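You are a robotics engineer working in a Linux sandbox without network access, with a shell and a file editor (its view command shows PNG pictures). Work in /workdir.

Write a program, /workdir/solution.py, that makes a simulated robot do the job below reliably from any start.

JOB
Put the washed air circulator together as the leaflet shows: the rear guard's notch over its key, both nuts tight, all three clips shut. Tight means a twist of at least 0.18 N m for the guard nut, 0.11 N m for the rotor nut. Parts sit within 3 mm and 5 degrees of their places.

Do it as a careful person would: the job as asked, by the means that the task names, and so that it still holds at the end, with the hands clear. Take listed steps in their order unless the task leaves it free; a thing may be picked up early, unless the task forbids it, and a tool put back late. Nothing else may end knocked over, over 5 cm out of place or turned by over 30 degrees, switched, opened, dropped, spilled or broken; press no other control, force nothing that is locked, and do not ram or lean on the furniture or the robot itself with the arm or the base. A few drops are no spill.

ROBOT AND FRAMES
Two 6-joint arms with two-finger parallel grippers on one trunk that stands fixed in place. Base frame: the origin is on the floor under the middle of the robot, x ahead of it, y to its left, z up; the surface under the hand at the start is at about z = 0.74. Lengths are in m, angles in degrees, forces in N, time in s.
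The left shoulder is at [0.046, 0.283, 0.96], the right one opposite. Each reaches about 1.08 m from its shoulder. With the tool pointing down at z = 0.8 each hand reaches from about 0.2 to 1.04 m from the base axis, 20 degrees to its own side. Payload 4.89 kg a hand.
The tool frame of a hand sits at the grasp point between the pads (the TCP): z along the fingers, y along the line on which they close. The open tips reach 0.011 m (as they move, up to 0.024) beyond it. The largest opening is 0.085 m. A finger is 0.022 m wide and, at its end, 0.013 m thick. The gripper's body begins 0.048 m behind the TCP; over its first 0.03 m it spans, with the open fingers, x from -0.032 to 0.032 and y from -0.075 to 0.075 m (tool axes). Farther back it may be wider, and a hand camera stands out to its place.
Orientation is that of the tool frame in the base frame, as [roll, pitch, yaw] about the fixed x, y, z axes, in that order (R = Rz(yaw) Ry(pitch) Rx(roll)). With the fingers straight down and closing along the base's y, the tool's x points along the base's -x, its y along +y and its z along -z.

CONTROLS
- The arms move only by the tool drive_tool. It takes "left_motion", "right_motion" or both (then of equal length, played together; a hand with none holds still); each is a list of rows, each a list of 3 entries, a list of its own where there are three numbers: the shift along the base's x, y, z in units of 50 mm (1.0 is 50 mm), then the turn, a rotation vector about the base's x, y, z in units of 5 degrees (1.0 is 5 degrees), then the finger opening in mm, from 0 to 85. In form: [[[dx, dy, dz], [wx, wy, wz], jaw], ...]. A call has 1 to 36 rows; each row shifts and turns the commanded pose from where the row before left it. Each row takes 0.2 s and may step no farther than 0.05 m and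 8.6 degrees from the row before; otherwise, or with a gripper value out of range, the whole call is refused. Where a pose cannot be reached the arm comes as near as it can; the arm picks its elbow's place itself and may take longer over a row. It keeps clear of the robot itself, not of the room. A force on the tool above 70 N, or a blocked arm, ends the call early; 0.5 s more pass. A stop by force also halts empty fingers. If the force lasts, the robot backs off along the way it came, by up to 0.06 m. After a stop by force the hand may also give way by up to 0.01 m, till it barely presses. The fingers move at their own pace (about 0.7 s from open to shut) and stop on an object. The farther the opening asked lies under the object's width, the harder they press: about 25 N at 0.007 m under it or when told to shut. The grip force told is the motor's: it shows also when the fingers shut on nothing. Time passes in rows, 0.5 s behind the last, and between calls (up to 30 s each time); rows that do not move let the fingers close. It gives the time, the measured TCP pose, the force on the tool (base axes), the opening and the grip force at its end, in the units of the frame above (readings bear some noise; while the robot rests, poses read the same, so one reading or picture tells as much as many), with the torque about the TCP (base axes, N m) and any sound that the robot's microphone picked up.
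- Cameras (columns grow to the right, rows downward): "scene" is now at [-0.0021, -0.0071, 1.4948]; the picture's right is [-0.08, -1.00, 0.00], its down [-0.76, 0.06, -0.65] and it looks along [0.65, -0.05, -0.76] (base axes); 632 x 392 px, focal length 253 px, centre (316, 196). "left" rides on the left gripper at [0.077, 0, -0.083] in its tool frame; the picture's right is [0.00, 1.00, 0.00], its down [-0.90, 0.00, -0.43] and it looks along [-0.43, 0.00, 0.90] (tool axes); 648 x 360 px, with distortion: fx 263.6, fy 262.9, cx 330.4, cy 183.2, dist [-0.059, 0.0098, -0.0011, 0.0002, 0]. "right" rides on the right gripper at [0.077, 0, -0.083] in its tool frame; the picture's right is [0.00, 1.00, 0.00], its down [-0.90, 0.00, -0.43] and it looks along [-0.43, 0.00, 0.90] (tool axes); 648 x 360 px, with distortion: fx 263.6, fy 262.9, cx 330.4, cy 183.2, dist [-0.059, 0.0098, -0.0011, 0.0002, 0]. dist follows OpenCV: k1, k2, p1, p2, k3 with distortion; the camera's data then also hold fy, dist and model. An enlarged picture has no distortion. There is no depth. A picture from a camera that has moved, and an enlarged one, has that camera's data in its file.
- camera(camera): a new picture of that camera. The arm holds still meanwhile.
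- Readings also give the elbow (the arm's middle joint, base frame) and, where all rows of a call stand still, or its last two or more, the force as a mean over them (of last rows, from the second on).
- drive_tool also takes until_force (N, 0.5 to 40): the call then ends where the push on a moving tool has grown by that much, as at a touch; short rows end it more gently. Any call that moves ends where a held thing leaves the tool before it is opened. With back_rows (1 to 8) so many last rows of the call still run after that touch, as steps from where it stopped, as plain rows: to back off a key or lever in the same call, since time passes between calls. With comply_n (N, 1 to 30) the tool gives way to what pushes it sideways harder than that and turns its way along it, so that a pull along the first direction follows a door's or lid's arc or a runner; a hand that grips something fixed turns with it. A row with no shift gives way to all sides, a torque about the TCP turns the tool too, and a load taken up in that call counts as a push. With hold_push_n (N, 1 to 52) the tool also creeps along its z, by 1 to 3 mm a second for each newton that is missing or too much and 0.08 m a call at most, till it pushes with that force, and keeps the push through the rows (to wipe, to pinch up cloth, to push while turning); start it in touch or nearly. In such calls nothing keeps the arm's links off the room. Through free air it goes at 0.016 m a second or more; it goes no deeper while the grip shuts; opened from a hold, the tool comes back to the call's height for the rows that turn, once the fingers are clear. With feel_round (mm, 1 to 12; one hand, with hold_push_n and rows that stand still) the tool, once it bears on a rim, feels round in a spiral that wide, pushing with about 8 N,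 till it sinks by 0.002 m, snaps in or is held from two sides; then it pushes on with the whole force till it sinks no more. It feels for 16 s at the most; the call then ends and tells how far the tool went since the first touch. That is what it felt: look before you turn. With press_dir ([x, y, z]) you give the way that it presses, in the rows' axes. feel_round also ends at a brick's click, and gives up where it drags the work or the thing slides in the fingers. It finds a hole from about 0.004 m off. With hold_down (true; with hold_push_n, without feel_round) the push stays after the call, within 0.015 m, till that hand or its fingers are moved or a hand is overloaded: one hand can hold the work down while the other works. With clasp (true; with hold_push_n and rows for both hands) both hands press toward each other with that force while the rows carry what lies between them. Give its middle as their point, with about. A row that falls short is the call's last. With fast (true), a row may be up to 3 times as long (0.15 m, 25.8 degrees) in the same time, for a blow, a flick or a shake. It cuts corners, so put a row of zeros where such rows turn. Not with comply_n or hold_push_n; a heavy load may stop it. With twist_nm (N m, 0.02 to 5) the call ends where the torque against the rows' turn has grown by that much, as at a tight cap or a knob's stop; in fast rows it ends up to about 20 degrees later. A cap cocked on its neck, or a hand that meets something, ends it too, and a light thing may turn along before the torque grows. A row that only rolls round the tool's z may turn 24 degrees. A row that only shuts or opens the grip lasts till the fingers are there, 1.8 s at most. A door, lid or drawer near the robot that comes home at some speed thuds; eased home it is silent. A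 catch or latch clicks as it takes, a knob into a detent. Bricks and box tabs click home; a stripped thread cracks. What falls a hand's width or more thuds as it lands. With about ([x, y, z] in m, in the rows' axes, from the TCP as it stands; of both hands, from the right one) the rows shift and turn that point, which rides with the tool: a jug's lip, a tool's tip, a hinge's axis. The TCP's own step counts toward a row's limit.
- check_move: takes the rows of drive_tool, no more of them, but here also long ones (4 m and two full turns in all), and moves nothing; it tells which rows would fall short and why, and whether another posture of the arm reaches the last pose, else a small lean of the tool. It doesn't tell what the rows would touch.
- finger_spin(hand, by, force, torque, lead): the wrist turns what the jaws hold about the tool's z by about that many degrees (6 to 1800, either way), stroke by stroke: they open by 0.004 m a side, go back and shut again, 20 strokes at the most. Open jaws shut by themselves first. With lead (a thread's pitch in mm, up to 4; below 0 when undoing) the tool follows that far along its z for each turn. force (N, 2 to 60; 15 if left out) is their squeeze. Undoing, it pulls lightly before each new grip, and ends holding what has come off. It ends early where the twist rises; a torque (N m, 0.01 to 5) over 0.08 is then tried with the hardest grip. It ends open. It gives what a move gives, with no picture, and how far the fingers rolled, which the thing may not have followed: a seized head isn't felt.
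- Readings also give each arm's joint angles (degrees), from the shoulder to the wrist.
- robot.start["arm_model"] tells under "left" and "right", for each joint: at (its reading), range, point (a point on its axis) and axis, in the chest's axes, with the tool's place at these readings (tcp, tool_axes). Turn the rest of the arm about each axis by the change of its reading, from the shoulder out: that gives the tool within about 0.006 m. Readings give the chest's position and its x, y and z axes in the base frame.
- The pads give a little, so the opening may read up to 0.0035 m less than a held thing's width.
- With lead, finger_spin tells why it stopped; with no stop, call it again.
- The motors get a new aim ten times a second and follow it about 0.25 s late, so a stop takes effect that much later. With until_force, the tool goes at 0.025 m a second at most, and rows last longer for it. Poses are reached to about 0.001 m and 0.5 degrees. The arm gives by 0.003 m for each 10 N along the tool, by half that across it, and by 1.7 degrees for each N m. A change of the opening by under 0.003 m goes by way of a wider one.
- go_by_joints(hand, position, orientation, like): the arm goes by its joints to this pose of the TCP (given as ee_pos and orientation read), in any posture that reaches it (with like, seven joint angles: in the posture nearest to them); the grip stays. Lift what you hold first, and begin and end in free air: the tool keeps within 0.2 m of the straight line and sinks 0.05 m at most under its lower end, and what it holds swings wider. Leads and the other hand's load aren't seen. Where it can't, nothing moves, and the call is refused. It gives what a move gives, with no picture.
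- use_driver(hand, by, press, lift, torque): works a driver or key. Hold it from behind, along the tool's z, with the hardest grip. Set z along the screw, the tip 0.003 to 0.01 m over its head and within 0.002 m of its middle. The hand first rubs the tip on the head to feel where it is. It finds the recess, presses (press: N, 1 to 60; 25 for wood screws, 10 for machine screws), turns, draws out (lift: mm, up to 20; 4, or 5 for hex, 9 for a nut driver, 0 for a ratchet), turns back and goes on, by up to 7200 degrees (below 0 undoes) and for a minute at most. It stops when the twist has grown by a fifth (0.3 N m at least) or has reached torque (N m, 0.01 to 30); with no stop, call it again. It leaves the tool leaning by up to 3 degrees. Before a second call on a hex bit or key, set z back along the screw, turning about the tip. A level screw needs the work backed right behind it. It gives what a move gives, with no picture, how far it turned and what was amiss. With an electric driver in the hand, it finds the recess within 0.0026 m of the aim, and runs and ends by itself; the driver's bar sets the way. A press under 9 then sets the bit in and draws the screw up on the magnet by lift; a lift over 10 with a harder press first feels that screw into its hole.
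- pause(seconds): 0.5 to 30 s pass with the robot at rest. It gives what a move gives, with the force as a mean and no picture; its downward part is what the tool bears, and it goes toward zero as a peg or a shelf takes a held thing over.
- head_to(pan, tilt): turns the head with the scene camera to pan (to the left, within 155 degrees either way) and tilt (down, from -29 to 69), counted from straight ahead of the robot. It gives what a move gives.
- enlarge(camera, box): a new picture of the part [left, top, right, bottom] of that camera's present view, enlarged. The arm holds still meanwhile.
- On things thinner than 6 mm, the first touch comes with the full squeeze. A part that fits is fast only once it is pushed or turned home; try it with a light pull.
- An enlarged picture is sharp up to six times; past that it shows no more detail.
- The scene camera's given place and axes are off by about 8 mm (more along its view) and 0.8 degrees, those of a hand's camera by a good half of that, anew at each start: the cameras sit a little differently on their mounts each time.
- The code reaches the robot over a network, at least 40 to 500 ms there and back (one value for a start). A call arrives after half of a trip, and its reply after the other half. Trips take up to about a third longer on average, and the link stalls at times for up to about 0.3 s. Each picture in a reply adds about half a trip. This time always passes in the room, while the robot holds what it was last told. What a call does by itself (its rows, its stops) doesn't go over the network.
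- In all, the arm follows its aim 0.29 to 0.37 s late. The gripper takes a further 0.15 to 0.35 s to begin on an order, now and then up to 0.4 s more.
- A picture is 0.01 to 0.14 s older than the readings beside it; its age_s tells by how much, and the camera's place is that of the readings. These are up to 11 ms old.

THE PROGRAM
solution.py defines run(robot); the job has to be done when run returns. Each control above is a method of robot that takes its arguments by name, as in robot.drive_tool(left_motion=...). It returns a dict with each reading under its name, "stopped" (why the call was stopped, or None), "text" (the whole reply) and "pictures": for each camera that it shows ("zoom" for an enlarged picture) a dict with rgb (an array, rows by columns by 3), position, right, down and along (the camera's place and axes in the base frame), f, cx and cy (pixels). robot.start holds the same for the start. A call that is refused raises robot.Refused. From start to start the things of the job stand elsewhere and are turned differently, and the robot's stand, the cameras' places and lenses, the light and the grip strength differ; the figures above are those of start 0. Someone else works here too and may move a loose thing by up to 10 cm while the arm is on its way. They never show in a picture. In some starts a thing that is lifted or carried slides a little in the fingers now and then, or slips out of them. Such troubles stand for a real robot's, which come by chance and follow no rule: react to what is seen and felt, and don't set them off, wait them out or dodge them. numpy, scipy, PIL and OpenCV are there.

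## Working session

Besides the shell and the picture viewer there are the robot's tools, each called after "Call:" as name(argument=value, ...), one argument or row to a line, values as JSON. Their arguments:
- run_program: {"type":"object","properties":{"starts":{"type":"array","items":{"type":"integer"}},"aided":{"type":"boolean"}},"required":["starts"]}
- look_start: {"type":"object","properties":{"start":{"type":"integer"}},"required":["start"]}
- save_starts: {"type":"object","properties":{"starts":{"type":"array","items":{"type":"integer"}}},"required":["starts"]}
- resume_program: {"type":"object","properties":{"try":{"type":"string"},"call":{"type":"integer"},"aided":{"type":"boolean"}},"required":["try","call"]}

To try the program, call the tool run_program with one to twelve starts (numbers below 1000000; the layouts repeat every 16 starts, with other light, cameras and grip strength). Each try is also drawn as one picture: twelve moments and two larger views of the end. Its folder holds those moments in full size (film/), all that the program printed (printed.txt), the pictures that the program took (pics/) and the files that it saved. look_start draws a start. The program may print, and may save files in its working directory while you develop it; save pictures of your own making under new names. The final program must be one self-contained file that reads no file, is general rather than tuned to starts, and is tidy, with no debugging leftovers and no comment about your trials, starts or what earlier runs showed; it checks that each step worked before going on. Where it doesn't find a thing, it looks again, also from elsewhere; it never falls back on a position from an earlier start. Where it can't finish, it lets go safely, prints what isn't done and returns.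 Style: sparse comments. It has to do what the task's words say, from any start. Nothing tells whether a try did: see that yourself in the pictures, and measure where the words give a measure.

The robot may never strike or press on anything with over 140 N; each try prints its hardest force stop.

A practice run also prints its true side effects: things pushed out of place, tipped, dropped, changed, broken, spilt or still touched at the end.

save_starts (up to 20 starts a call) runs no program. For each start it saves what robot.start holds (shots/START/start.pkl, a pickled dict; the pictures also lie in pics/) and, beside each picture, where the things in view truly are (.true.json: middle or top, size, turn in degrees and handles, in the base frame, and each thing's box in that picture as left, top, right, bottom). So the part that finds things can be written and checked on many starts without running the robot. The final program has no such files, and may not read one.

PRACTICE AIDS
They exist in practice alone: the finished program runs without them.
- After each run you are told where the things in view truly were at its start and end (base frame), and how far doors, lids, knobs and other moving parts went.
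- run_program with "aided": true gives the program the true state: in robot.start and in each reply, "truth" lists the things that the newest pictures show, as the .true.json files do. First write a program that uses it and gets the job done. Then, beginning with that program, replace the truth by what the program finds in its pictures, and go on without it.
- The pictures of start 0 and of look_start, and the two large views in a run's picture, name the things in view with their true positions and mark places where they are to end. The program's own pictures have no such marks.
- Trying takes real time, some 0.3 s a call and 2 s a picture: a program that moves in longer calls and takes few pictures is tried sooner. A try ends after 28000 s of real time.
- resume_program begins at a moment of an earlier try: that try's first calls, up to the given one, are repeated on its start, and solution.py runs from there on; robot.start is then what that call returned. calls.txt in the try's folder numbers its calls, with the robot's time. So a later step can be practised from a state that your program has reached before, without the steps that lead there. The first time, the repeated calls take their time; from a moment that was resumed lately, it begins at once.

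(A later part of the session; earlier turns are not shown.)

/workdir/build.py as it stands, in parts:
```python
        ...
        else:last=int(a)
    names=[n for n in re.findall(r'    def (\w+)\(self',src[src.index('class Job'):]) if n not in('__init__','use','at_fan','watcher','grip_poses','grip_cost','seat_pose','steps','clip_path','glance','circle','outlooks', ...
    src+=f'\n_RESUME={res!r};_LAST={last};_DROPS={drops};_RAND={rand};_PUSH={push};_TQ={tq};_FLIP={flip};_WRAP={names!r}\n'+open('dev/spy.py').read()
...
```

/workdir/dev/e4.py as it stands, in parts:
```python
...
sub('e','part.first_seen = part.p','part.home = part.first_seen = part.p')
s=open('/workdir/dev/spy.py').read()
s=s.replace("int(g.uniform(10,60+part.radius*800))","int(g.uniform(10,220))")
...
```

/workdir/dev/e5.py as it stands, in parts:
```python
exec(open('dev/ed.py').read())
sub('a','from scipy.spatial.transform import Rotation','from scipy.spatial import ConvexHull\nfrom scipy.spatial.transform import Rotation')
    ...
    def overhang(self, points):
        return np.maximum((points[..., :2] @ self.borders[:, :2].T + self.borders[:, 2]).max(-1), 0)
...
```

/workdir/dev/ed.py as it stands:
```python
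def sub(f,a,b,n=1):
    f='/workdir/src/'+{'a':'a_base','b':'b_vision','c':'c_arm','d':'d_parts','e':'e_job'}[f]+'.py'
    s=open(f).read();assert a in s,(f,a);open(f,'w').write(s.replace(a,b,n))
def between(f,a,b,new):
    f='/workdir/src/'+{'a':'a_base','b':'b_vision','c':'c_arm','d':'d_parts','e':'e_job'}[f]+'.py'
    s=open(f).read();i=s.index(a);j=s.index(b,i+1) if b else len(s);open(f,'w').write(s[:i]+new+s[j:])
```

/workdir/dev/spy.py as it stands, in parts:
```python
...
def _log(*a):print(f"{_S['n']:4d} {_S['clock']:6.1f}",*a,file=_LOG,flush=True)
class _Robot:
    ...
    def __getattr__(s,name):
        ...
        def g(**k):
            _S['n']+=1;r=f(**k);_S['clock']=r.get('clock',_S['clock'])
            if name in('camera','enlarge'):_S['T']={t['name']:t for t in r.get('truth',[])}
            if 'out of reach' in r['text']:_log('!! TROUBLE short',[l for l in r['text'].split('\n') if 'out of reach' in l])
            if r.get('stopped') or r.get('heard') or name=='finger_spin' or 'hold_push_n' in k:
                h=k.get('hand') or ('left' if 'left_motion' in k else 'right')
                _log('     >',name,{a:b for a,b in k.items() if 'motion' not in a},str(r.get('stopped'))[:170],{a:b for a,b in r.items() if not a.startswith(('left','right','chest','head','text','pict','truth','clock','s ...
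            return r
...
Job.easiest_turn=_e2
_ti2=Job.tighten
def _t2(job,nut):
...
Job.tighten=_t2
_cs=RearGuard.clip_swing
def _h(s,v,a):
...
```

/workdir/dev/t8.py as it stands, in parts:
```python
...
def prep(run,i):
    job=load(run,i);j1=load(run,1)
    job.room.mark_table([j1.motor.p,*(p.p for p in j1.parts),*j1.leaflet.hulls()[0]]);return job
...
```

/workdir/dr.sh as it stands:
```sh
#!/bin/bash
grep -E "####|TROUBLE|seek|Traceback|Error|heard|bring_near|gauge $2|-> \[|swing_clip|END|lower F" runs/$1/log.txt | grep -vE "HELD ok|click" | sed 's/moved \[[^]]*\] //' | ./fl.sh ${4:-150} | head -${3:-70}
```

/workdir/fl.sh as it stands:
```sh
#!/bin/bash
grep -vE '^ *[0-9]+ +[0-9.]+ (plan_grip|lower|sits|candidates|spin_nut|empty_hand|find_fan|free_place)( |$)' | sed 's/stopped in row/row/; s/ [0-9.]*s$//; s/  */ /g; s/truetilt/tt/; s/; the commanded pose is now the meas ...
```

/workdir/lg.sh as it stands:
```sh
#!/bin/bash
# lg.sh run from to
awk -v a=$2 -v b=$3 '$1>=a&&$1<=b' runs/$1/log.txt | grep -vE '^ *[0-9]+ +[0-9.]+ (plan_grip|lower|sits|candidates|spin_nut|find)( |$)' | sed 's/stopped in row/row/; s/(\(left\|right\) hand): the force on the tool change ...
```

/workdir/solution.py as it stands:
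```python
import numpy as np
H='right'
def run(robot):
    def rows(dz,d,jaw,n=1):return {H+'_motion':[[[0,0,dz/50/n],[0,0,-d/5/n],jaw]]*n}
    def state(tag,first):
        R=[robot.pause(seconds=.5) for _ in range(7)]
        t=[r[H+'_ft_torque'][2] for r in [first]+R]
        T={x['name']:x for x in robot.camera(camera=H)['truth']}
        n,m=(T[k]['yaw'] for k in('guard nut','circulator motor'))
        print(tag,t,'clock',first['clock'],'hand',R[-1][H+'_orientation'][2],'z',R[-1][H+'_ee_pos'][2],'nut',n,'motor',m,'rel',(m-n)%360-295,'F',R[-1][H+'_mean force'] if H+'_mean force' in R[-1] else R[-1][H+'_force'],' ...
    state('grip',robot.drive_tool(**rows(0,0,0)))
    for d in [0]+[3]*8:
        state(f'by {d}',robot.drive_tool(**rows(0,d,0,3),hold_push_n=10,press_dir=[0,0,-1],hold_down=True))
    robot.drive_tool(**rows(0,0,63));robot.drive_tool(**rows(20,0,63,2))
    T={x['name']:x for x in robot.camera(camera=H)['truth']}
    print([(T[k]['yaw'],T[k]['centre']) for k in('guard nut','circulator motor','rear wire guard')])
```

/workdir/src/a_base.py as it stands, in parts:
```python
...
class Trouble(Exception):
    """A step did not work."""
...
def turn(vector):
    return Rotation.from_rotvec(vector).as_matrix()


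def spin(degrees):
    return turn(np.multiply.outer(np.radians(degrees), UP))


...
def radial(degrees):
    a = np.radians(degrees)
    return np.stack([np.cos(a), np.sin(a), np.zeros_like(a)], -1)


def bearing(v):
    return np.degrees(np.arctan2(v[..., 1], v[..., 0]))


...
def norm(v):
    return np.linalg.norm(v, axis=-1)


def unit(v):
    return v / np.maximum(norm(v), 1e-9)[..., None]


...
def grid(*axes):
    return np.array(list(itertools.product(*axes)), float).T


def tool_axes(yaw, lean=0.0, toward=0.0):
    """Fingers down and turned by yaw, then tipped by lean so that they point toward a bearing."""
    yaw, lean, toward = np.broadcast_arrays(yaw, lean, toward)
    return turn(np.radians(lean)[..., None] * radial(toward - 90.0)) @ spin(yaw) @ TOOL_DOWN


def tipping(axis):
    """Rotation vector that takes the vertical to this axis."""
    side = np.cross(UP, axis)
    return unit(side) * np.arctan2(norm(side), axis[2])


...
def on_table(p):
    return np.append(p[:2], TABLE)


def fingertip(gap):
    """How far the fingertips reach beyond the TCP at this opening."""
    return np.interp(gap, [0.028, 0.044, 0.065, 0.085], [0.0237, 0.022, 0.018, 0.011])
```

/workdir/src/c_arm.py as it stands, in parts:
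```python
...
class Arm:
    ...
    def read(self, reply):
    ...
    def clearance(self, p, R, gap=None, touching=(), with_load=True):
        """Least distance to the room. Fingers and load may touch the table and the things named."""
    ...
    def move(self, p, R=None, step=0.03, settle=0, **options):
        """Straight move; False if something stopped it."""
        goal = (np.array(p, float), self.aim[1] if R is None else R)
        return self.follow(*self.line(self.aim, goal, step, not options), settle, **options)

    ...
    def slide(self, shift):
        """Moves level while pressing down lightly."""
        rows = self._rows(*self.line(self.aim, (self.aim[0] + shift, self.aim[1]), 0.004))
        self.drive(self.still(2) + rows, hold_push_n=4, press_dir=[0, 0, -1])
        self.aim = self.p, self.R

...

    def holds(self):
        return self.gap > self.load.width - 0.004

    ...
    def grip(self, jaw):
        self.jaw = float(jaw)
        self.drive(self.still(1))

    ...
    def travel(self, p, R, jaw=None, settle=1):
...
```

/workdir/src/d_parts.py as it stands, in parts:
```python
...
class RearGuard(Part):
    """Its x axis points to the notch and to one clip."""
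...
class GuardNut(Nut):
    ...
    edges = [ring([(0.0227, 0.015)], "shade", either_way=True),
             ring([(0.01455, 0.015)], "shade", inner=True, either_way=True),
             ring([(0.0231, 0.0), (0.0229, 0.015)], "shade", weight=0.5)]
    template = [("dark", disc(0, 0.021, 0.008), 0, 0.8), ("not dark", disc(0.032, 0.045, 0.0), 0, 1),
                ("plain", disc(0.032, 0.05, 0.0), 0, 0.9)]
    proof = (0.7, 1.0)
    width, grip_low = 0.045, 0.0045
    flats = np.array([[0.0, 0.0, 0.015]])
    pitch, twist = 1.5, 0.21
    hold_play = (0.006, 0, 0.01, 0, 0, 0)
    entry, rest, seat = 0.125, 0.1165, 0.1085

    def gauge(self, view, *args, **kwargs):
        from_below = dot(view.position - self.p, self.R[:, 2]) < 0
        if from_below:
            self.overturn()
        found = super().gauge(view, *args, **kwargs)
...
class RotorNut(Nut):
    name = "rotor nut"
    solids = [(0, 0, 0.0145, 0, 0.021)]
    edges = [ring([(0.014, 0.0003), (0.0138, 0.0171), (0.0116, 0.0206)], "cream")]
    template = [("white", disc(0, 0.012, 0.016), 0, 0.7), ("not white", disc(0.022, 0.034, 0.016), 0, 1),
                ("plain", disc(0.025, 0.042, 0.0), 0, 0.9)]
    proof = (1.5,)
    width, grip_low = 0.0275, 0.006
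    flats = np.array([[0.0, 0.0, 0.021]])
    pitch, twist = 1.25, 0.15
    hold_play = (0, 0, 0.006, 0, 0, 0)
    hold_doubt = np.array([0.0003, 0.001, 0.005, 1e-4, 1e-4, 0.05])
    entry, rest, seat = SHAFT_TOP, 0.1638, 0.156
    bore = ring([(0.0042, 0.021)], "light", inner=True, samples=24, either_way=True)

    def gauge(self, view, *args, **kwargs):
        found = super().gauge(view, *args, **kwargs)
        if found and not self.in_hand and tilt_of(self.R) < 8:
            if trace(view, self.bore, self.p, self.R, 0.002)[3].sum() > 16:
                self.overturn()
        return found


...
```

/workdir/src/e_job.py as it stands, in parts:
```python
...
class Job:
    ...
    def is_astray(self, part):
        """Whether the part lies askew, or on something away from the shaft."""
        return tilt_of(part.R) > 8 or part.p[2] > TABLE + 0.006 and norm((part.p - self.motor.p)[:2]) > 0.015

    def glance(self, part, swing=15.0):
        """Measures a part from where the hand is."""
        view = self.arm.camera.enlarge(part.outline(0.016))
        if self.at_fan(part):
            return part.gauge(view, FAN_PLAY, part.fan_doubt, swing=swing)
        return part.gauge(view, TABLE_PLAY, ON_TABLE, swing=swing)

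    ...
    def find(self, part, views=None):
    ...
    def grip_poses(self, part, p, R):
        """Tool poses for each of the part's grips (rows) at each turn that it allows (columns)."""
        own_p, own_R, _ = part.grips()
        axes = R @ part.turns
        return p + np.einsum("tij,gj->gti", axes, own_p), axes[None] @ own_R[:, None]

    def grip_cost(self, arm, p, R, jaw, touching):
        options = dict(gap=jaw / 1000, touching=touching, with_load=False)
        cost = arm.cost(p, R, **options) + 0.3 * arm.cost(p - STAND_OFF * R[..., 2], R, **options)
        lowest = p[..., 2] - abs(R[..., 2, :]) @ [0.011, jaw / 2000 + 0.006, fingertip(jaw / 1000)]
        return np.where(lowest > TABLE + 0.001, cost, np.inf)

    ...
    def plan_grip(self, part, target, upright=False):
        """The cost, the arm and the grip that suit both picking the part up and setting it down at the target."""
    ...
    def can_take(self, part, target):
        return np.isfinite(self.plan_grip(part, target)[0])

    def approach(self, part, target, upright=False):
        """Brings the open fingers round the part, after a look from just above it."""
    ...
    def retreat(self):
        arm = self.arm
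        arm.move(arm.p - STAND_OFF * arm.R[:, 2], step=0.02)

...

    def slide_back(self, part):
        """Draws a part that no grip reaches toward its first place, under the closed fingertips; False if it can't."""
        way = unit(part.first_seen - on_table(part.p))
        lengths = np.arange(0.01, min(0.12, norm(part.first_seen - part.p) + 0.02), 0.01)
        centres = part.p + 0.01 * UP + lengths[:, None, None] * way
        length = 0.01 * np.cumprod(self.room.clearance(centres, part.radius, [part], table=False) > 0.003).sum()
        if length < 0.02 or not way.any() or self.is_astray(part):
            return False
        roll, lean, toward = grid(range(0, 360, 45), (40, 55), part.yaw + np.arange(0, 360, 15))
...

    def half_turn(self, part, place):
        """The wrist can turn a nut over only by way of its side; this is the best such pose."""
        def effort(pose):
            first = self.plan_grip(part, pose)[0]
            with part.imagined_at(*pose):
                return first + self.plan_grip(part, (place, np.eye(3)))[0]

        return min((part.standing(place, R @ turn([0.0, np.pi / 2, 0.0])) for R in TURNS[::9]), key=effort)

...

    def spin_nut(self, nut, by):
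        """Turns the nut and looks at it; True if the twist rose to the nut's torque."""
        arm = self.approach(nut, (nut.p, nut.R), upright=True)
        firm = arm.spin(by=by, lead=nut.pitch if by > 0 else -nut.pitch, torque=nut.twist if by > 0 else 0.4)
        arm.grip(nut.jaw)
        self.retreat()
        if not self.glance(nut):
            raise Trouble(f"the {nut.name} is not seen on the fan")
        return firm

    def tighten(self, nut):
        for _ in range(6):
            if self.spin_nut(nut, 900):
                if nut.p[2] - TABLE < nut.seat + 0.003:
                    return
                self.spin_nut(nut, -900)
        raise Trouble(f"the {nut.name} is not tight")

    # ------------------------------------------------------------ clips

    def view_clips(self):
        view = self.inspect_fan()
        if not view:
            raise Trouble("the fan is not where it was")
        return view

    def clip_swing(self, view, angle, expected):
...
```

```bash
cd /workdir; cp -r src src_v6; cat dev/ed.py; cat > dev/e6.py <<'E'
exec(open('dev/ed.py').read())
sub('c','''    def holds(self):''','''    def wring(self, goal):
        """Turns a seated nut on in small steps, pressing so that the fan stays put; gives the twist that it bore."""
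        self.move(self.aim[0] + 0.002 * UP)
        self.grip(0)
        step = {self.name + "_motion": [[[0, 0, 0], [0, 0, -0.2], 0.0]] * 2}
        best = 0.0
        for _ in range(12):
            replies = [self.robot.drive_tool(**step, hold_push_n=8, press_dir=[0, 0, -1], hold_down=True)]
            replies += [self.robot.pause(seconds=0.5) for _ in range(2)]
            best = max(best, np.mean([self.read(reply)[self.name + "_ft_torque"][2] for reply in replies]))
            if best > goal:
                break
        self.aim = self.p, self.R
        return best

    def holds(self):''')
between('e','    def spin_nut(self','    # ------------------------------------------------------------ clips','''    def spin_nut(self, nut, by):
        """Turns the nut and looks at it; gives whether it met resistance, and the twist that it then bore."""
        arm = self.approach(nut, (nut.p, nut.R), upright=True)
        on_thread = nut.p[2] - TABLE < nut.rest - 0.002
        firm = arm.spin(by=by, lead=nut.pitch if by > 0 else -nut.pitch, torque=nut.twist + 0.035 if by > 0 else 0.4)
        twist = arm.wring(2 * nut.twist) if firm and on_thread and by > 0 else 0.0
        arm.grip(nut.jaw)
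        self.retreat()
        if not self.glance(nut):
            raise Trouble(f"the {nut.name} is not seen on the fan")
        return firm, twist

    def tighten(self, nut):
        for _ in range(7):
            firm, twist = self.spin_nut(nut, 900)
            if firm and nut.p[2] - TABLE > nut.seat + 0.003:
                self.spin_nut(nut, -900)
            elif twist > 1.3 * nut.twist:
                print(f"The {nut.name} is tightened to {twist:.2f} N m.")
                return
        raise Trouble(f"the {nut.name} is not tight")

''')
sub('d','pitch, twist = 1.5, 0.21','pitch, twist = 1.5, 0.18')
sub('d','pitch, twist = 1.25, 0.15','pitch, twist = 1.25, 0.11')
E
python3 dev/e6.py; python3 - <<'E'
s=open('/workdir/dev/spy.py').read()
a=s.index("_ti2=Job.tighten")
b=s.index("_cs=RearGuard.clip_swing")
new='''_wr=Arm.wring
def _w2(a,goal):
    def yaws():
        a.robot.camera(camera=a.name);T=_S['T']
        return [T[k]['yaw'] if k in T else None for k in('guard nut','rotor nut','circulator motor')]
    y=yaws() if _TQ else '';_S['tq']=[];z=a.p[2];r=_wr(a,goal)
    _log('#### WRING',goal,f'{r:.2f}',_S.pop('tq')[2:],f'dz {(a.p[2]-z)*1e3:.1f}',y,yaws() if _TQ else '');return r
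Arm.wring=_w2
'''
s=s[:a]+new+s[b:]
s=s.replace("            if name in('camera','enlarge')","            if 'tq' in _S:_S['tq'].append(max(r['left_ft_torque'][2],r['right_ft_torque'][2],key=abs))\n            if name in('camera','enlarge')")
s=s.replace("or 'hold_push_n' in k:","or 'hold_push_n' in k and 'hold_down' not in k:")
open('/workdir/dev/spy.py','w').write(s)
E
./lg.sh 061_start197 245 270 | head -50;  ./lg.sh 061_start204 245 268 | head -40
```

```text
def sub(f,a,b,n=1):
    f='/workdir/src/'+{'a':'a_base','b':'b_vision','c':'c_arm','d':'d_parts','e':'e_job'}[f]+'.py'
    s=open(f).read();assert a in s,(f,a);open(f,'w').write(s.replace(a,b,n))
def between(f,a,b,new):
    f='/workdir/src/'+{'a':'a_base','b':'b_vision','c':'c_arm','d':'d_parts','e':'e_job'}[f]+'.py'
    s=open(f).read();i=s.index(a);j=s.index(b,i+1) if b else len(s);open(f,'w').write(s[:i]+new+s[j:])
 246 613.3 > finger_spin {'hand': 'right', 'by': 900, 'lead': 1.5, 'torque': 0.21} the twist at the wrist rose to the torque asked for {'fingers rolled': 0.0, 'strokes': 2} z 0.8751 gap 0.0678 F [-0.6, -0.5, 0.1]
 249 616.8 gauge guard nut ok [81 88 72] p [ 804. -256.5 108.9] moved [ 0.1 -0.3 -0.1] tilt 0.0 | err [-1. -0.5 0.4] tt 0
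 249 616.8 -> spin_nut True
 250 616.8 #### TORQUE again (-61.0, -101.0)
 250 616.8 ===== 8 rotor on
 251 619.2 -> sits False
 251 619.2 -> plan right lean 15 cost 20
 251 619.2 -> plan right lean 15 cost 20
 253 625.4 gauge rotor ok [ 97 100] p [947.5 -57.1 0. ] moved [-0.1 0.3 0. ] tilt 0.0 | err [0.] tt 0
 256 632.3 grip 0 gap 0.0
 256 632.3 !! TROUBLE the fingers did not close on the rotor
 256 632.3 recover rotor
 256 632.3 empty_hand
 257 634.1 grip 16.0 gap 16.0
 258 636.0 find_fan
 260 640.2 gauge rear guard ok [100 45 100 18 100 100] p [ 803.1 -256.5 105. ] moved [0.2 0.3 0. ] tilt 0.0 | err [-0.6 -0.2 -0. ] tt 0 dyaw 0.2
 260 640.2 -> find_fan True
 262 646.4 gauge rotor FAIL [10 20] p [947.5 -57.1 0. ] moved [0. 0. 0.] tilt 0.0 | err [0.] tt 0
 264 649.2 gauge rotor FAIL [12 12] p [947.5 -57.1 0. ] moved [0. 0. 0.] tilt 0.0 | err [0.] tt 0
 266 652.2 -> [1019.6 -55.2 0. ] [949. -74. 0.] [1036. -124. 0.]
 268 656.1 gauge rotor ok [ 91 100] p [1020.8 -52.5 -0. ] moved [ 1.2 2.8 -0. ] tilt 0.0 | err [-0.] tt 0
 268 656.1 -> sits False
 268 656.1 -> plan left lean 0 cost inf
 268 656.1 bring_near rotor
 268 656.1 free_place rotor
 268 656.1 survey
 246 624.2 gauge guard nut ok [77 90 84] p [710.3 173.7 110.1] moved [-0.1 -0.2 -0. ] tilt 0.0 | err [-1.7 -0.3 1.6] tt 0
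 246 624.2 -> spin_nut True
 247 624.2 #### TORQUE again (169.0, 167.0)
 247 624.2 ===== 8 rotor on
 248 626.6 -> sits False
 248 626.6 -> plan right lean 15 cost 20
 248 626.6 -> plan right lean 15 cost 20
 251 638.5 gauge rotor ok [ 98 100] p [949.9 -86.1 -0. ] moved [ 0. -0.1 0. ] tilt 0.0 | err [-0.] tt 0
 254 645.6 grip 0 gap 0.4
 254 645.6 !! TROUBLE the fingers did not close on the rotor
 254 645.6 recover rotor
 254 645.6 empty_hand
 255 647.6 grip 16.4 gap 15.9
 256 649.6 find_fan
 259 658.5 gauge rear guard ok [ 95 58 100 14 100 100] p [710.5 174.2 104.9] moved [ 0.3 -1.1 0. ] tilt 0.0 | err [-1.5 -0.1 -0.1] tt 0 dyaw -0.3
 259 658.5 -> find_fan True
 262 668.3 gauge rotor FAIL [10 0] p [949.9 -86.1 -0. ] moved [0. 0. 0.] tilt 0.0 | err [-0.] tt 0
 264 671.3 gauge rotor FAIL [8 0] p [949.9 -86.1 -0. ] moved [0. 0. 0.] tilt 0.0 | err [-0.] tt 0
 266 674.4 -> [ 913.9 -176.8 0. ] [ 978. -208. 0.] [ 842.4 -200.8 0. ]
 268 678.1 gauge rotor ok [ 98 100] p [ 915.9 -175.4 -0. ] moved [ 2. 1.4 -0. ] tilt 0.0 | err [-0.] tt 0
 268 678.1 -> sits False
 268 678.1 -> plan right lean 5 cost 5
 268 678.1 -> plan right lean 5 cost 5
```

```bash
cd /workdir; cat dev/t8.py dev/off.py; ./dr.sh 060_start177 "rotor nut" 30 200 | head -50
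```

```text
import sys,re;sys.argv=sys.argv[:1]
exec(open('dev/g.py').read())
def prep(run,i):
    job=load(run,i);j1=load(run,1)
    job.room.mark_table([j1.motor.p,*(p.p for p in j1.parts),*j1.leaflet.hulls()[0]]);return job
if __name__=='__main__':
  for d in sorted(glob.glob('runs/044_*')+glob.glob('runs/036_*')):
    run=d[5:];job=prep(run,1);L=open(d+'/log.txt').read().split('\n');G={g['n']:g for g in gauges(run)};out=[]
    for k,l in enumerate(L):
        if re.match(r' *\d+ +[0-9.]+ lower ',l):
            n=int(l.split()[0]);g=G.get(n);h=[x for x in G.values() if x['held'] and x['n']<n][-1]
            if g is None:continue
            own=h['view']['tool_R'].T@(h['p']-h['view']['tool_p']);c=g['view']['tool_p']+g['view']['tool_R']@own
            out.append(f"{h['name'][:7]}:{job.room.overhang(c)*1e3:.0f}/{(c[2]-.74)*1e3:.0f}")
    print(run,*out)
"""offline helpers"""
import pickle,sys,glob,os,types,json,functools,time,numpy as np
from PIL import Image
src='\n\n'.join(open(f).read() for f in sorted(glob.glob('/workdir/src/[a-z]_*.py')))
exec(src,globals())
np.set_printoptions(precision=1,suppress=True,linewidth=200)
def load(run,i):
    D=pickle.load(open(f'/workdir/runs/{run}/state{i}.pkl','rb'))
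    class Rb: Refused=KeyError
    r=Rb();r.start=dict(pickle.load(open(sorted(glob.glob('/workdir/shots/*/start.pkl'))[0],'rb')),arm_model=D['model'])
    job=Job(r)
    for t,d in zip(job.room.things,D['things']):t.__dict__.update(d)
    job.fan=[job.room.things[i] for i in D['fan']];job.arm=job.arms[D['arm']]
    for a,d,j in zip(job.arms,D['cams'],D['jaws']):a.camera.__dict__.update(d);a.jaw=j
    return job
def draw(v,edges,p,R):
    im=v.rgb.copy()
    for e in edges:
        for u in silhouette(v,e,p,R)[1]:
            if np.isfinite(u).all() and abs(u).max()<5000:cv2.circle(im,tuple(int(round(x)) for x in u),1,(255,0,255),-1)
    return im
def sheet(ims,cols,s=1,name='m'):
    w,h=int(420*s),int(280*s);rows=-(-len(ims)//cols);S=np.zeros((rows*h,cols*w,3),np.uint8)
    for i,im in enumerate(ims):
        k=min(w/im.shape[1],h/im.shape[0]);im=cv2.resize(im,None,fx=k,fy=k,interpolation=cv2.INTER_AREA)[:h,:w]
        S[i//cols*h:i//cols*h+im.shape[0],i%cols*w:i%cols*w+im.shape[1]]=im
    Image.fromarray(S).save(f'/workdir/pics/{name}.png')
STARTS=[int(os.path.basename(f)[:-4]) for f in glob.glob('/workdir/data/*.pkl') if os.path.basename(f)[:-4].isdigit()]
 16 22.8 -> [742.4 141.6 0. ]
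 38 84.2 -> [730.8 -98.8 0. ]
 38 84.2 -> [ 924.8 -163.5 0. ]
 38 84.2 -> [890. 362. 0.]
 38 84.2 -> [917. 81.5 0. ]
 38 84.2 -> [926.5 -62.5 0. ]
 48 128.5 gauge rotor nut ok [98] p [926.5 -60.6 0. ] tilt 0.0 | err [ 0.5 0.4 -0.5] tt 0
 152 488.9 #### TORQUE guard nut [0.047, 0.047, 0.083, 0.127, 0.207, 0.227, 0.287, 0.18, 0.133]
 163 512.6 #### DROP 162 238
 167 523.9 !! TROUBLE dropped on purpose
 178 547.5 -> [640.8 41.2 0. ] [706. 76. 0.] [558. 642. 0.]
 202 609.9 gauge rotor nut ok [95] p [926.5 -60.6 -0. ] tilt 0.0 | err [ 0.5 0.4 -0.5] tt 0
 207 618.0 #### DROP 93 306
 209 623.7 > {} None {'heard': 'thud'} z 0.9683 gap 0.0535 F [-0.1, -0.5, -0.9]
 211 627.0 !! TROUBLE dropped on purpose
 218 641.8 gauge rotor nut FAIL [12] p [801.9 64.7 0. ] tilt 0.0 | err [-100.1 182.7 -3.5] tt 86
 220 647.5 gauge rotor nut FAIL [11] p [801.9 64.7 0. ] tilt 0.0 | err [-100.1 182.7 -3.5] tt 86
 222 650.1 -> [1259.4 -134. 0. ] [608.4 113.5 0. ] [1010.3 -113.7 0. ]
 224 654.0 gauge rotor nut FAIL [0] p [1259.4 -134. 0. ] tilt 0.0 | err [357.4 -16. -3.5] tt 86
 226 656.4 gauge rotor nut FAIL [0] p [1259.4 -134. 0. ] tilt 0.0 | err [357.4 -16. -3.5] tt 86
 228 662.9 gauge rotor nut FAIL [11] p [608.4 113.5 0. ] tilt 0.0 | err [-293.6 231.5 -3.5] tt 86
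 230 665.6 gauge rotor nut FAIL [30] p [608.4 113.5 0. ] tilt 0.0 | err [-293.6 231.5 -3.5] tt 86
 232 672.0 gauge rotor nut FAIL [0] p [1010.3 -113.7 0. ] tilt 0.0 | err [108.3 4.3 -3.5] tt 86
 234 674.3 gauge rotor nut FAIL [0] p [1010.3 -113.7 0. ] tilt 0.0 | err [108.3 4.3 -3.5] tt 86
 244 696.2 -> [ 904. -120. 0.] [ 838.6 -152.2 0. ] [ 715.9 -306.8 0. ]
 246 700.0 gauge rotor nut FAIL [59] p [ 904. -120. 0.] tilt 0.0 | err [ 2. -2. -3.5] tt 86
 248 702.3 gauge rotor nut FAIL [55] p [ 904. -120. 0.] tilt 0.0 | err [ 2. -2. -3.5] tt 86
 250 704.8 gauge rotor nut FAIL [11] p [ 838.6 -152.2 0. ] tilt 0.0 | err [-63.4 -34.2 -3.5] tt 86
 252 707.2 gauge rotor nut FAIL [5] p [ 838.6 -152.2 0. ] tilt 0.0 | err [-63.4 -34.2 -3.5] tt 86
 254 710.4 gauge rotor nut FAIL [0] p [ 715.9 -306.8 0. ] tilt 0.0 | err [-186.1 -188.8 -3.5] tt 86
```

```bash
cd /workdir; ./dr.sh 060_start187 "rotor nut" 30 200 | head -40; ls runs/060_start187 runs/060_start177
```

```text
 16 24.5 -> [727.6 139.8 0. ]
 38 86.6 -> [ 732. -136. 0.]
 38 86.6 -> [ 982. -202. 0.]
 38 86.6 -> [770. 422. 0.]
 38 86.6 -> [907.2 92.6 0. ]
 38 86.6 -> [999.6 101.3 0. ]
 49 138.8 gauge rotor nut ok [100] p [998.6 101.1 -0. ] tilt 0.0 | err [ 0.6 1.1 -0.5] tt 0
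 85 234.3 > {} row 14 (left hand): the held thing left the tool {'heard': 'thud'} z 0.9963 gap 0.0 F [1.0, -0.2, -2.0]
 85 234.3 !! TROUBLE the left arm was stopped: row 14 (left hand): the held thing left the tool
 98 264.3 -> [832.6 140. 0. ] [ 312.7 -144. 0. ] [587.1 16. 0. ]
 100 271.3 bring_near guard nut
 113 297.0 !! TROUBLE the leaflet could not be moved
 120 320.5 bring_near guard nut
 133 346.0 !! TROUBLE the leaflet could not be moved
 140 369.9 bring_near guard nut
 153 395.1 !! TROUBLE the leaflet could not be moved
 160 419.2 bring_near guard nut
 173 444.6 !! TROUBLE the leaflet could not be moved
 180 468.9 bring_near guard nut
 193 494.1 !! TROUBLE the leaflet could not be moved
 200 517.8 bring_near guard nut
 213 543.0 !! TROUBLE the leaflet could not be moved
 220 566.2 bring_near guard nut
 233 591.3 !! TROUBLE the leaflet could not be moved
 240 613.8 bring_near guard nut
 253 639.4 !! TROUBLE the leaflet could not be moved
 255 650.3 END
runs/060_start177:
calls.txt
film
film.png
gauges.pkl
log.txt
pics
printed.txt
seeks.pkl
solution.py
state1.pkl
state4.pkl
state5.pkl
state6.pkl
state7.pkl
state8.pkl
state9.pkl

runs/060_start187:
calls.txt
film
film.png
gauges.pkl
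log.txt
pics
printed.txt
solution.py
state1.pkl
state4.pkl
state5.pkl
state6.pkl
```

```bash
cd /workdir; ./lg.sh 060_start187 72 122 200 | head -70; ./lg.sh 060_start177 254 330 200 | grep -v FAIL | head -40
```

```text
 73 206.1 gauge rear guard HELD ok [86 89 94 58 50 83] p [730.3 134.1 105.6] moved [ 0.1 -0.1 0. ] tilt 0.4 | err [ 0.2 1.5 -0.4] tt 0 dyaw -0.3
 73 206.1 -> lower True
 76 211.6 gauge rear guard ok [88 96 93 62 50 92] p [730. 134. 104.7] moved [-0.3 -0.1 -0.9] tilt 0.1 | err [ 1. 1.5 -0.3] tt 0 dyaw -0.1
 76 211.6 -> sits True
 76 211.6 ===== 6 guard nut on
 77 213.5 -> sits False
 77 213.5 -> plan left lean 5 cost 17
 77 213.5 -> plan left lean 5 cost 17
 79 221.0 gauge guard nut ok [73 95 76] p [904.2 90.7 0. ] moved [0. 0.2 0. ] tilt 0.0 | err [ 0.2 1.7 -0.5] tt 0
 82 228.1 grip 0 gap 44.3
 84 230.0 gauge guard nut HELD ok [ 92 100 88] p [904.6 91.6 29.3] moved [ 0.5 0.6 -0.7] tilt 0.4 | err [-0.4 1.6 -0.2] tt 0
 85 234.3 > drive_tool {} row 14 (left hand): the held thing left the tool; the commanded pose is now the measured one {'heard': 'thud'} z 0.9963 gap 0.0 F [1.0, -0.2, -2.0]
 85 234.3 !! TROUBLE the left arm was stopped: row 14 (left hand): the held thing left the tool; the commanded pose is now the measured one
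 85 234.3 recover guard nut
 85 234.3 empty_hand
 88 239.8 find_fan
 90 241.9 gauge rear guard ok [100 73 97 62 100 100] p [729.3 133.3 104.7] moved [-0.7 -0.7 -0. ] tilt 0.0 | err [ 0.3 0.8 -0.3] tt 0 dyaw -0.0
 90 241.9 -> find_fan True
 94 256.8 gauge guard nut FAIL [26 19 6] p [840.1 104.9 0. ] moved [0. 0. 0.] tilt 0.0 | err [ 14.1 -36.1 0.5] tt 180
 96 260.9 gauge guard nut FAIL [11 6 2] p [840.1 104.9 0. ] moved [0. 0. 0.] tilt 0.0 | err [ 14.1 -36.1 0.5] tt 180
 98 264.3 -> [832.6 140. 0. ] [ 312.7 -144. 0. ] [587.1 16. 0. ]
 100 271.3 gauge guard nut ok [93 72 88] p [826.9 142.6 0. ] moved [-5.7 2.6 0. ] tilt 0.0 | err [0.9 1.6 0.5] tt 180
 100 271.3 -> sits False
 100 271.3 -> plan left lean 0 cost inf
 100 271.3 bring_near guard nut
 100 271.3 free_place guard nut
 100 271.3 survey
 113 297.0 -> plan left lean 0 cost 9
 113 297.0 -> place [680. 360. 740.]
 113 297.0 -> plan left lean 0 cost inf
 113 297.0 -> plan left lean 0 cost inf
 113 297.0 slide_back guard nut
 113 297.0 -> slide_back False
 113 297.0 move_leaflet
 113 297.0 !! TROUBLE the leaflet could not be moved
 113 297.0 recover guard nut
 113 297.0 empty_hand
 113 297.0 find_fan
 116 306.6 gauge rear guard ok [100 47 100 60 95 100] p [729.2 134.2 104.7] moved [-0.1 0.9 -0. ] tilt 0.0 | err [ 0.2 1.7 -0.3] tt 0 dyaw -0.0
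 116 306.6 -> find_fan True
 120 320.5 gauge guard nut ok [94 68 84] p [827. 142.5 0. ] moved [ 0.1 -0.1 0. ] tilt 0.0 | err [1. 1.5 0.5] tt 180
 120 320.5 -> sits False
 120 320.5 -> plan left lean 0 cost inf
 120 320.5 bring_near guard nut
 120 320.5 free_place guard nut
 120 320.5 survey
 256 712.8 stray_places rotor nut
 256 712.8 -> [ 895.5 -116.5 12. ] [767.2 218.7 132. ] [721.5 221.5 132. ]
 256 712.8 inspect_stray rotor nut
 267 740.8 seek rotor nut 5 True [ 895.5 -116.5 12. ] -> [ 892.9 -121.7 12. ] tilt 84.1 [91.7 38.6 10.3] | err [ 0.5 0.3 -0.9] tt 86
 267 740.8 -> inspect_stray True
 267 740.8 set_upright rotor nut
 267 740.8 bring_near rotor nut
 267 740.8 free_place rotor nut
 267 740.8 survey
 280 774.5 -> plan left lean 0 cost 5
 280 774.5 -> place [680. 360. 740.]
 280 774.5 -> plan left lean 84 cost inf
 280 774.5 -> plan left lean 84 cost inf
 280 774.5 slide_back rotor nut
 280 774.5 -> slide_back False
 280 774.5 move_leaflet
 280 774.5 !! TROUBLE the leaflet could not be moved
 280 774.5 recover rotor nut
 280 774.5 empty_hand
 280 774.5 find_fan
 283 784.7 gauge rear guard ok [100 51 23 10 95 100] p [745.1 141.1 104.5] moved [-0. 0.5 -0. ] tilt 0.0 | err [ 0.1 -0. -0.5] tt 0 dyaw -0.4
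 283 784.7 -> find_fan True
 286 793.9 gauge rotor nut ok [98] p [ 892.7 -121.8 12. ] moved [-0.3 -0.1 -0. ] tilt 84.1 | err [ 0.3 0.2 -0.9] tt 86
 286 793.9 set_upright rotor nut
 286 793.9 bring_near rotor nut
 286 793.9 free_place rotor nut
 286 793.9 survey
 299 814.0 -> plan left lean 0 cost 5
 299 814.0 -> place [680. 360. 740.]
 299 814.0 -> plan left lean 84 cost inf
 299 814.0 -> plan left lean 84 cost inf
 299 814.0 slide_back rotor nut
 299 814.0 -> slide_back False
 299 814.0 move_leaflet
 299 814.0 !! TROUBLE the leaflet could not be moved
 299 814.0 recover rotor nut
 299 814.0 empty_hand
 299 814.0 find_fan
 302 823.8 gauge rear guard ok [100 47 22 6 90 100] p [745.1 141.2 104.5] moved [-0. 0.1 -0. ] tilt 0.0 | err [ 0.1 0.1 -0.5] tt 0 dyaw -0.4
 302 823.8 -> find_fan True
```

View /workdir/runs/060_start187/film.png

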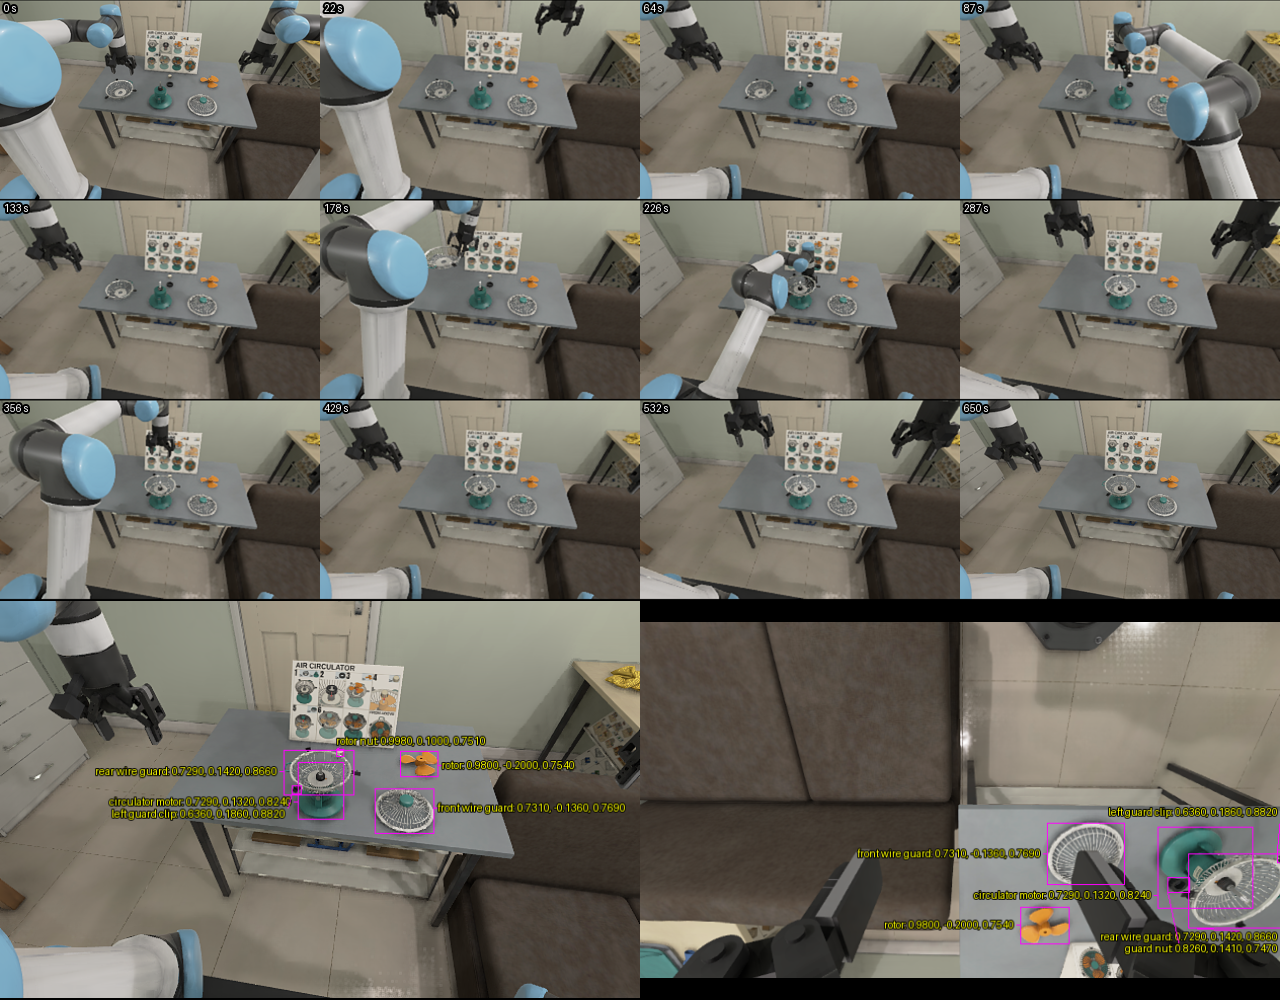

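```bash
cd /workdir; cat > dev/t10.py <<'E'
exec(open('dev/t8.py').read().split("if __name__")[0])
job=prep('060_start187',6);part=job.guard_nut;self=job
part.p=np.array([.8269,.1426,.74]);part.R=np.eye(3)
way = unit(part.first_seen - on_table(part.p))
lengths = np.arange(0.01, min(0.12, norm(part.first_seen - part.p) + 0.02), 0.01)
centres = part.p + 0.01 * UP + lengths[:, None, None] * way
print(self.room.clearance(centres, part.radius, [part], table=False)*1e3, job.leaflet.p, job.rear.yaw)
roll, lean, toward = grid(range(0, 360, 45), (40, 55,70), part.yaw + np.arange(0, 360, 15))
flats = (part.flats @ part.R.T)[:, None]
R = np.tile(tool_axes(toward + roll, lean, toward), (len(flats), 1, 1, 1))
lowest_edge = np.clip(-4 * R[..., 2, :], -1, 1) * [0.011, 0.009, 0] + [0, 0, fingertip(0.0)]
p = part.p + flats - dot(R, lowest_edge[..., None, :])
for arm in job.arms:
  for L in (0,.02,.04,.06,.08,.1):
    c=self.grip_cost(arm,p+L*way,R,0,[part])[0];ok=np.isfinite(c)
    print(arm.name,L,ok.sum(),[(int(roll[i]),int(lean[i]),int(toward[i]),int(c[i])) for i in np.argsort(c)[:5] if ok[i]])
print('177')
job=prep('060_start177',9);part=job.rotor_nut
part.p=np.array([.8929,-.1217,.752]);part.R=turn(tipping(unit(np.array([91.7,38.6,10.3]))))
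place=np.array([.68,.36,.74])
print(job.plan_grip(part,(place,np.eye(3)))[0]);t=job.half_turn(part,place);print(t,job.plan_grip(part,t))
for arm in job.arms:
    c=job.grip_cost(arm,*job.grip_poses(part,part.p,part.R),part.jaw,[part]);print(arm.name,np.isfinite(c).sum(1))
E
python3 dev/t10.py
```

```text
[ 6.7 15.  23.6 32.3 41.2 50.3 59.4 67.4 59.5 52.  45. ] [1.1 0.1 0.7] -90.14521080091669
left 0 0 []
left 0.02 0 []
left 0.04 4 [(90, 55, 255, 15), (180, 55, 255, 16), (270, 55, 255, 19), (180, 70, 255, 23)]
left 0.06 7 [(180, 55, 255, 9), (90, 55, 255, 14), (180, 70, 270, 17), (270, 55, 255, 19), (315, 55, 255, 24)]
left 0.08 16 [(315, 40, 255, 12), (315, 55, 270, 16), (180, 70, 270, 17), (45, 40, 255, 17), (270, 40, 255, 18)]
left 0.1 20 [(315, 55, 270, 10), (45, 40, 270, 11), (45, 55, 270, 12), (225, 40, 270, 13), (225, 55, 270, 14)]
right 0 1 [(180, 70, 105, 19)]
right 0.02 4 [(45, 55, 105, 28), (180, 55, 105, 33), (270, 55, 105, 36), (180, 70, 105, 41)]
right 0.04 11 [(45, 55, 90, 9), (180, 55, 90, 11), (270, 55, 90, 14), (90, 55, 90, 22), (90, 40, 90, 25)]
right 0.06 12 [(180, 55, 90, 2), (45, 40, 90, 7), (45, 55, 90, 9), (315, 55, 90, 11), (90, 40, 90, 12)]
right 0.08 22 [(45, 40, 75, 2), (180, 55, 90, 2), (90, 40, 75, 3), (315, 55, 90, 7), (225, 55, 90, 8)]
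right 0.1 30 [(315, 40, 75, 0), (0, 40, 75, 1), (315, 40, 60, 1), (45, 40, 60, 2), (45, 40, 75, 2)]
177
inf
(array([0.7, 0.4, 0.8]), array([[ 0. , -0.7,  0.7],
       [ 0. ,  0.7,  0.7],
       [-1. ,  0. ,  0. ]])) (np.float64(120.46479309853461), <__main__.Arm object at 0x7f3040a39d90>, (np.int64(49), np.int64(6)))
left [0 0 0 0 0 0 0 0 0 0 0 0 0 0 0 0 0 0 0 0 0 0 0 0 0 0 0 0 0 0 0 0 0 0 0 0 0 0 0 0 0 0 0 0 0 0 0 0 0 0 0 0]
right [0 0 0 0 0 0 0 0 0 0 0 0 0 0 0 0 0 0 0 0 0 0 0 0 6 3 0 0 0 0 0 0 0 0 0 0 0 0 0 0 0 0 0 0 0 0 0 0 1 3 3 6]
```

```bash
cd /workdir; cat > dev/e7.py <<'E'
exec(open('dev/ed.py').read())
between('e','    def slide_back(self','    def half_turn(self','''    def plan_slide(self, part, way):
        """The arm, its pose and the shift that draw a part this way under the closed fingertips; None if none do."""
        lengths = np.arange(0.01, min(0.12, norm(part.first_seen - part.p) + 0.02), 0.01)
        centres = part.p + 0.01 * UP + lengths[:, None, None] * way
        free = self.room.clearance(centres, part.radius, [part], table=False) > 0.003
        free &= self.room.overhang(centres[:, 0]) < max(self.room.overhang(part.p), 0.025)
        shift = 0.01 * np.cumprod(free).sum() * way
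        if norm(shift) < 0.019:
            return None
        roll, lean, toward = grid(range(0, 360, 45), (40, 55, 63, 70), part.yaw + np.arange(0, 360, 15))
        flats = (part.flats @ part.R.T)[:, None]
        R = np.tile(tool_axes(toward + roll, lean, toward), (len(flats), 1, 1, 1))
        lowest_edge = np.clip(-4 * R[..., 2, :], -1, 1) * [0.011, 0.009, 0] + [0, 0, fingertip(0.0)]
        p = part.p + flats - dot(R, lowest_edge[..., None, :])
        costs = np.array([sum(self.grip_cost(arm, p + t * shift, R, 0, [part]) for t in (0, 0.5, 1))
                          for arm in self.arms])
        askance = norm(flats[..., :2]) + dot(flats, radial(toward))
        costs += 50 * abs(R[..., 2, 1]) + 5 * abs(lean - 55) + 1e5 * askance * (part is self.front) - 1500 * flats @ way
        side, *index = np.unravel_index(costs.argmin(), costs.shape)
        return (self.arms[side], p[tuple(index)], R[tuple(index)], shift) if np.isfinite(costs.min()) else None

    def slide_back(self, part):
        """Draws a part that no grip reaches toward its first place; False if it can't."""
        ways = radial(bearing(part.first_seen - part.p) + np.array([0.0, 35.0, -35.0, 70.0, -70.0, 110.0, -110.0]))
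        plan = None if self.is_astray(part) else next(filter(None, (self.plan_slide(part, way) for way in ways)), None)
        if not plan:
            return False
        arm, p, R, shift = plan
        self.use(arm).travel(p - STAND_OFF * R[:, 2], R, jaw=0)
        arm.move(p + 0.008 * UP, R, step=0.01, until_force=3)
        if not arm.move(p - 0.007 * UP, R, step=0.002, until_force=2):
            arm.slide(shift)
            part.p = part.p + shift
        arm.move(arm.p + 0.012 * UP)
        self.retreat()
        self.find(part)
        return True

''')
E
python3 dev/e7.py; sed -i "s/'half_turn','landing'/'half_turn','landing','plan_slide'/" build.py
cat > dev/t11.py <<'E'
exec(open('dev/t8.py').read().split("if __name__")[0])
from multiprocessing import Pool
def one(run):
    out=[]
    for name,i in(('guard_nut',6),('rotor_nut',9)):
        job=prep(run,i);part=getattr(job,name);home=(part.p.copy(),np.eye(3));line=''
        for r in (.076+part.radius,.125):
            for a in range(0,360,30):
                part.p=job.motor.p+r*radial(float(a));part.R=np.eye(3)
                if job.room.clearance(part.p[None]+.01*UP,part.radius,[part,job.motor],table=False)<0:line+=' ';continue
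                if job.can_take(part,home):line+='.';continue
                ways = radial(bearing(part.first_seen - part.p) + np.array([0.0, 35.0, -35.0, 70.0, -70.0, 110.0, -110.0]))
                for k,w in enumerate(ways):
                    pl=job.plan_slide(part,w)
                    if pl:
                        part.p=part.p+pl[3];line+=str(k) if job.can_take(part,home) else 'abcdefg'[k];break
                else:line+='X'
            line+='|'
        out.append(line)
    return run,out
with Pool(8) as P:
    for r in P.imap(one,[d[5:] for d in sorted(glob.glob('runs/061_*'))]):print(*r)
E
nproc; time OMP_NUM_THREADS=1 python3 dev/t11.py
```

```text
2
Still running in the background as job /tmp/bash_jobs.1000/aed463984597 (pid 6653).
```

```bash
cat /tmp/bash_jobs.1000/aed463984597/stdout /tmp/bash_jobs.1000/aed463984597/stderr
```

```text
2
061_start192 ['XX..........|f...........|', 'XXX........X|............|']
061_start193 ['X1.......X.2|......... ..|', '01...X...X.0|.........X..|']
061_start194 ['X0.......eeg|..........ab|', 'X1dd5....0.0|.1a.........|']
061_start196 ['X6........5X|........ ..a|', 'X11...5...6X|............|']
061_start197 [' Xg........X|  .........a|', 'XXX.......XX| X..........|']
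061_start198 ['XXX4.......g|XXX........a|', 'XXXX51335X6g|XXX........b|']
061_start200 ['XX.........1|g...........|', 'X5.........6|3...........|']
061_start201 ['X3.......X66|6........5..|', 'X0.......XXX|X........5..|']
061_start202 ['XXXXX......1|.XX 2.......|', 'XXXX0.0...55|.XX 0.......|']
061_start204 ['0. .....g XX|.. ......  .|', '2........XXX|......... a.|']
061_start206 ['XX 0.......X|e  .........|', 'XXX0.......X|eX .........|']
061_start207 ['Xb.......XX4|d...........|', 'X0......44cg|X.........bd|']

real	9m45.950s
user	17m51.404s
sys	0m52.602s
```

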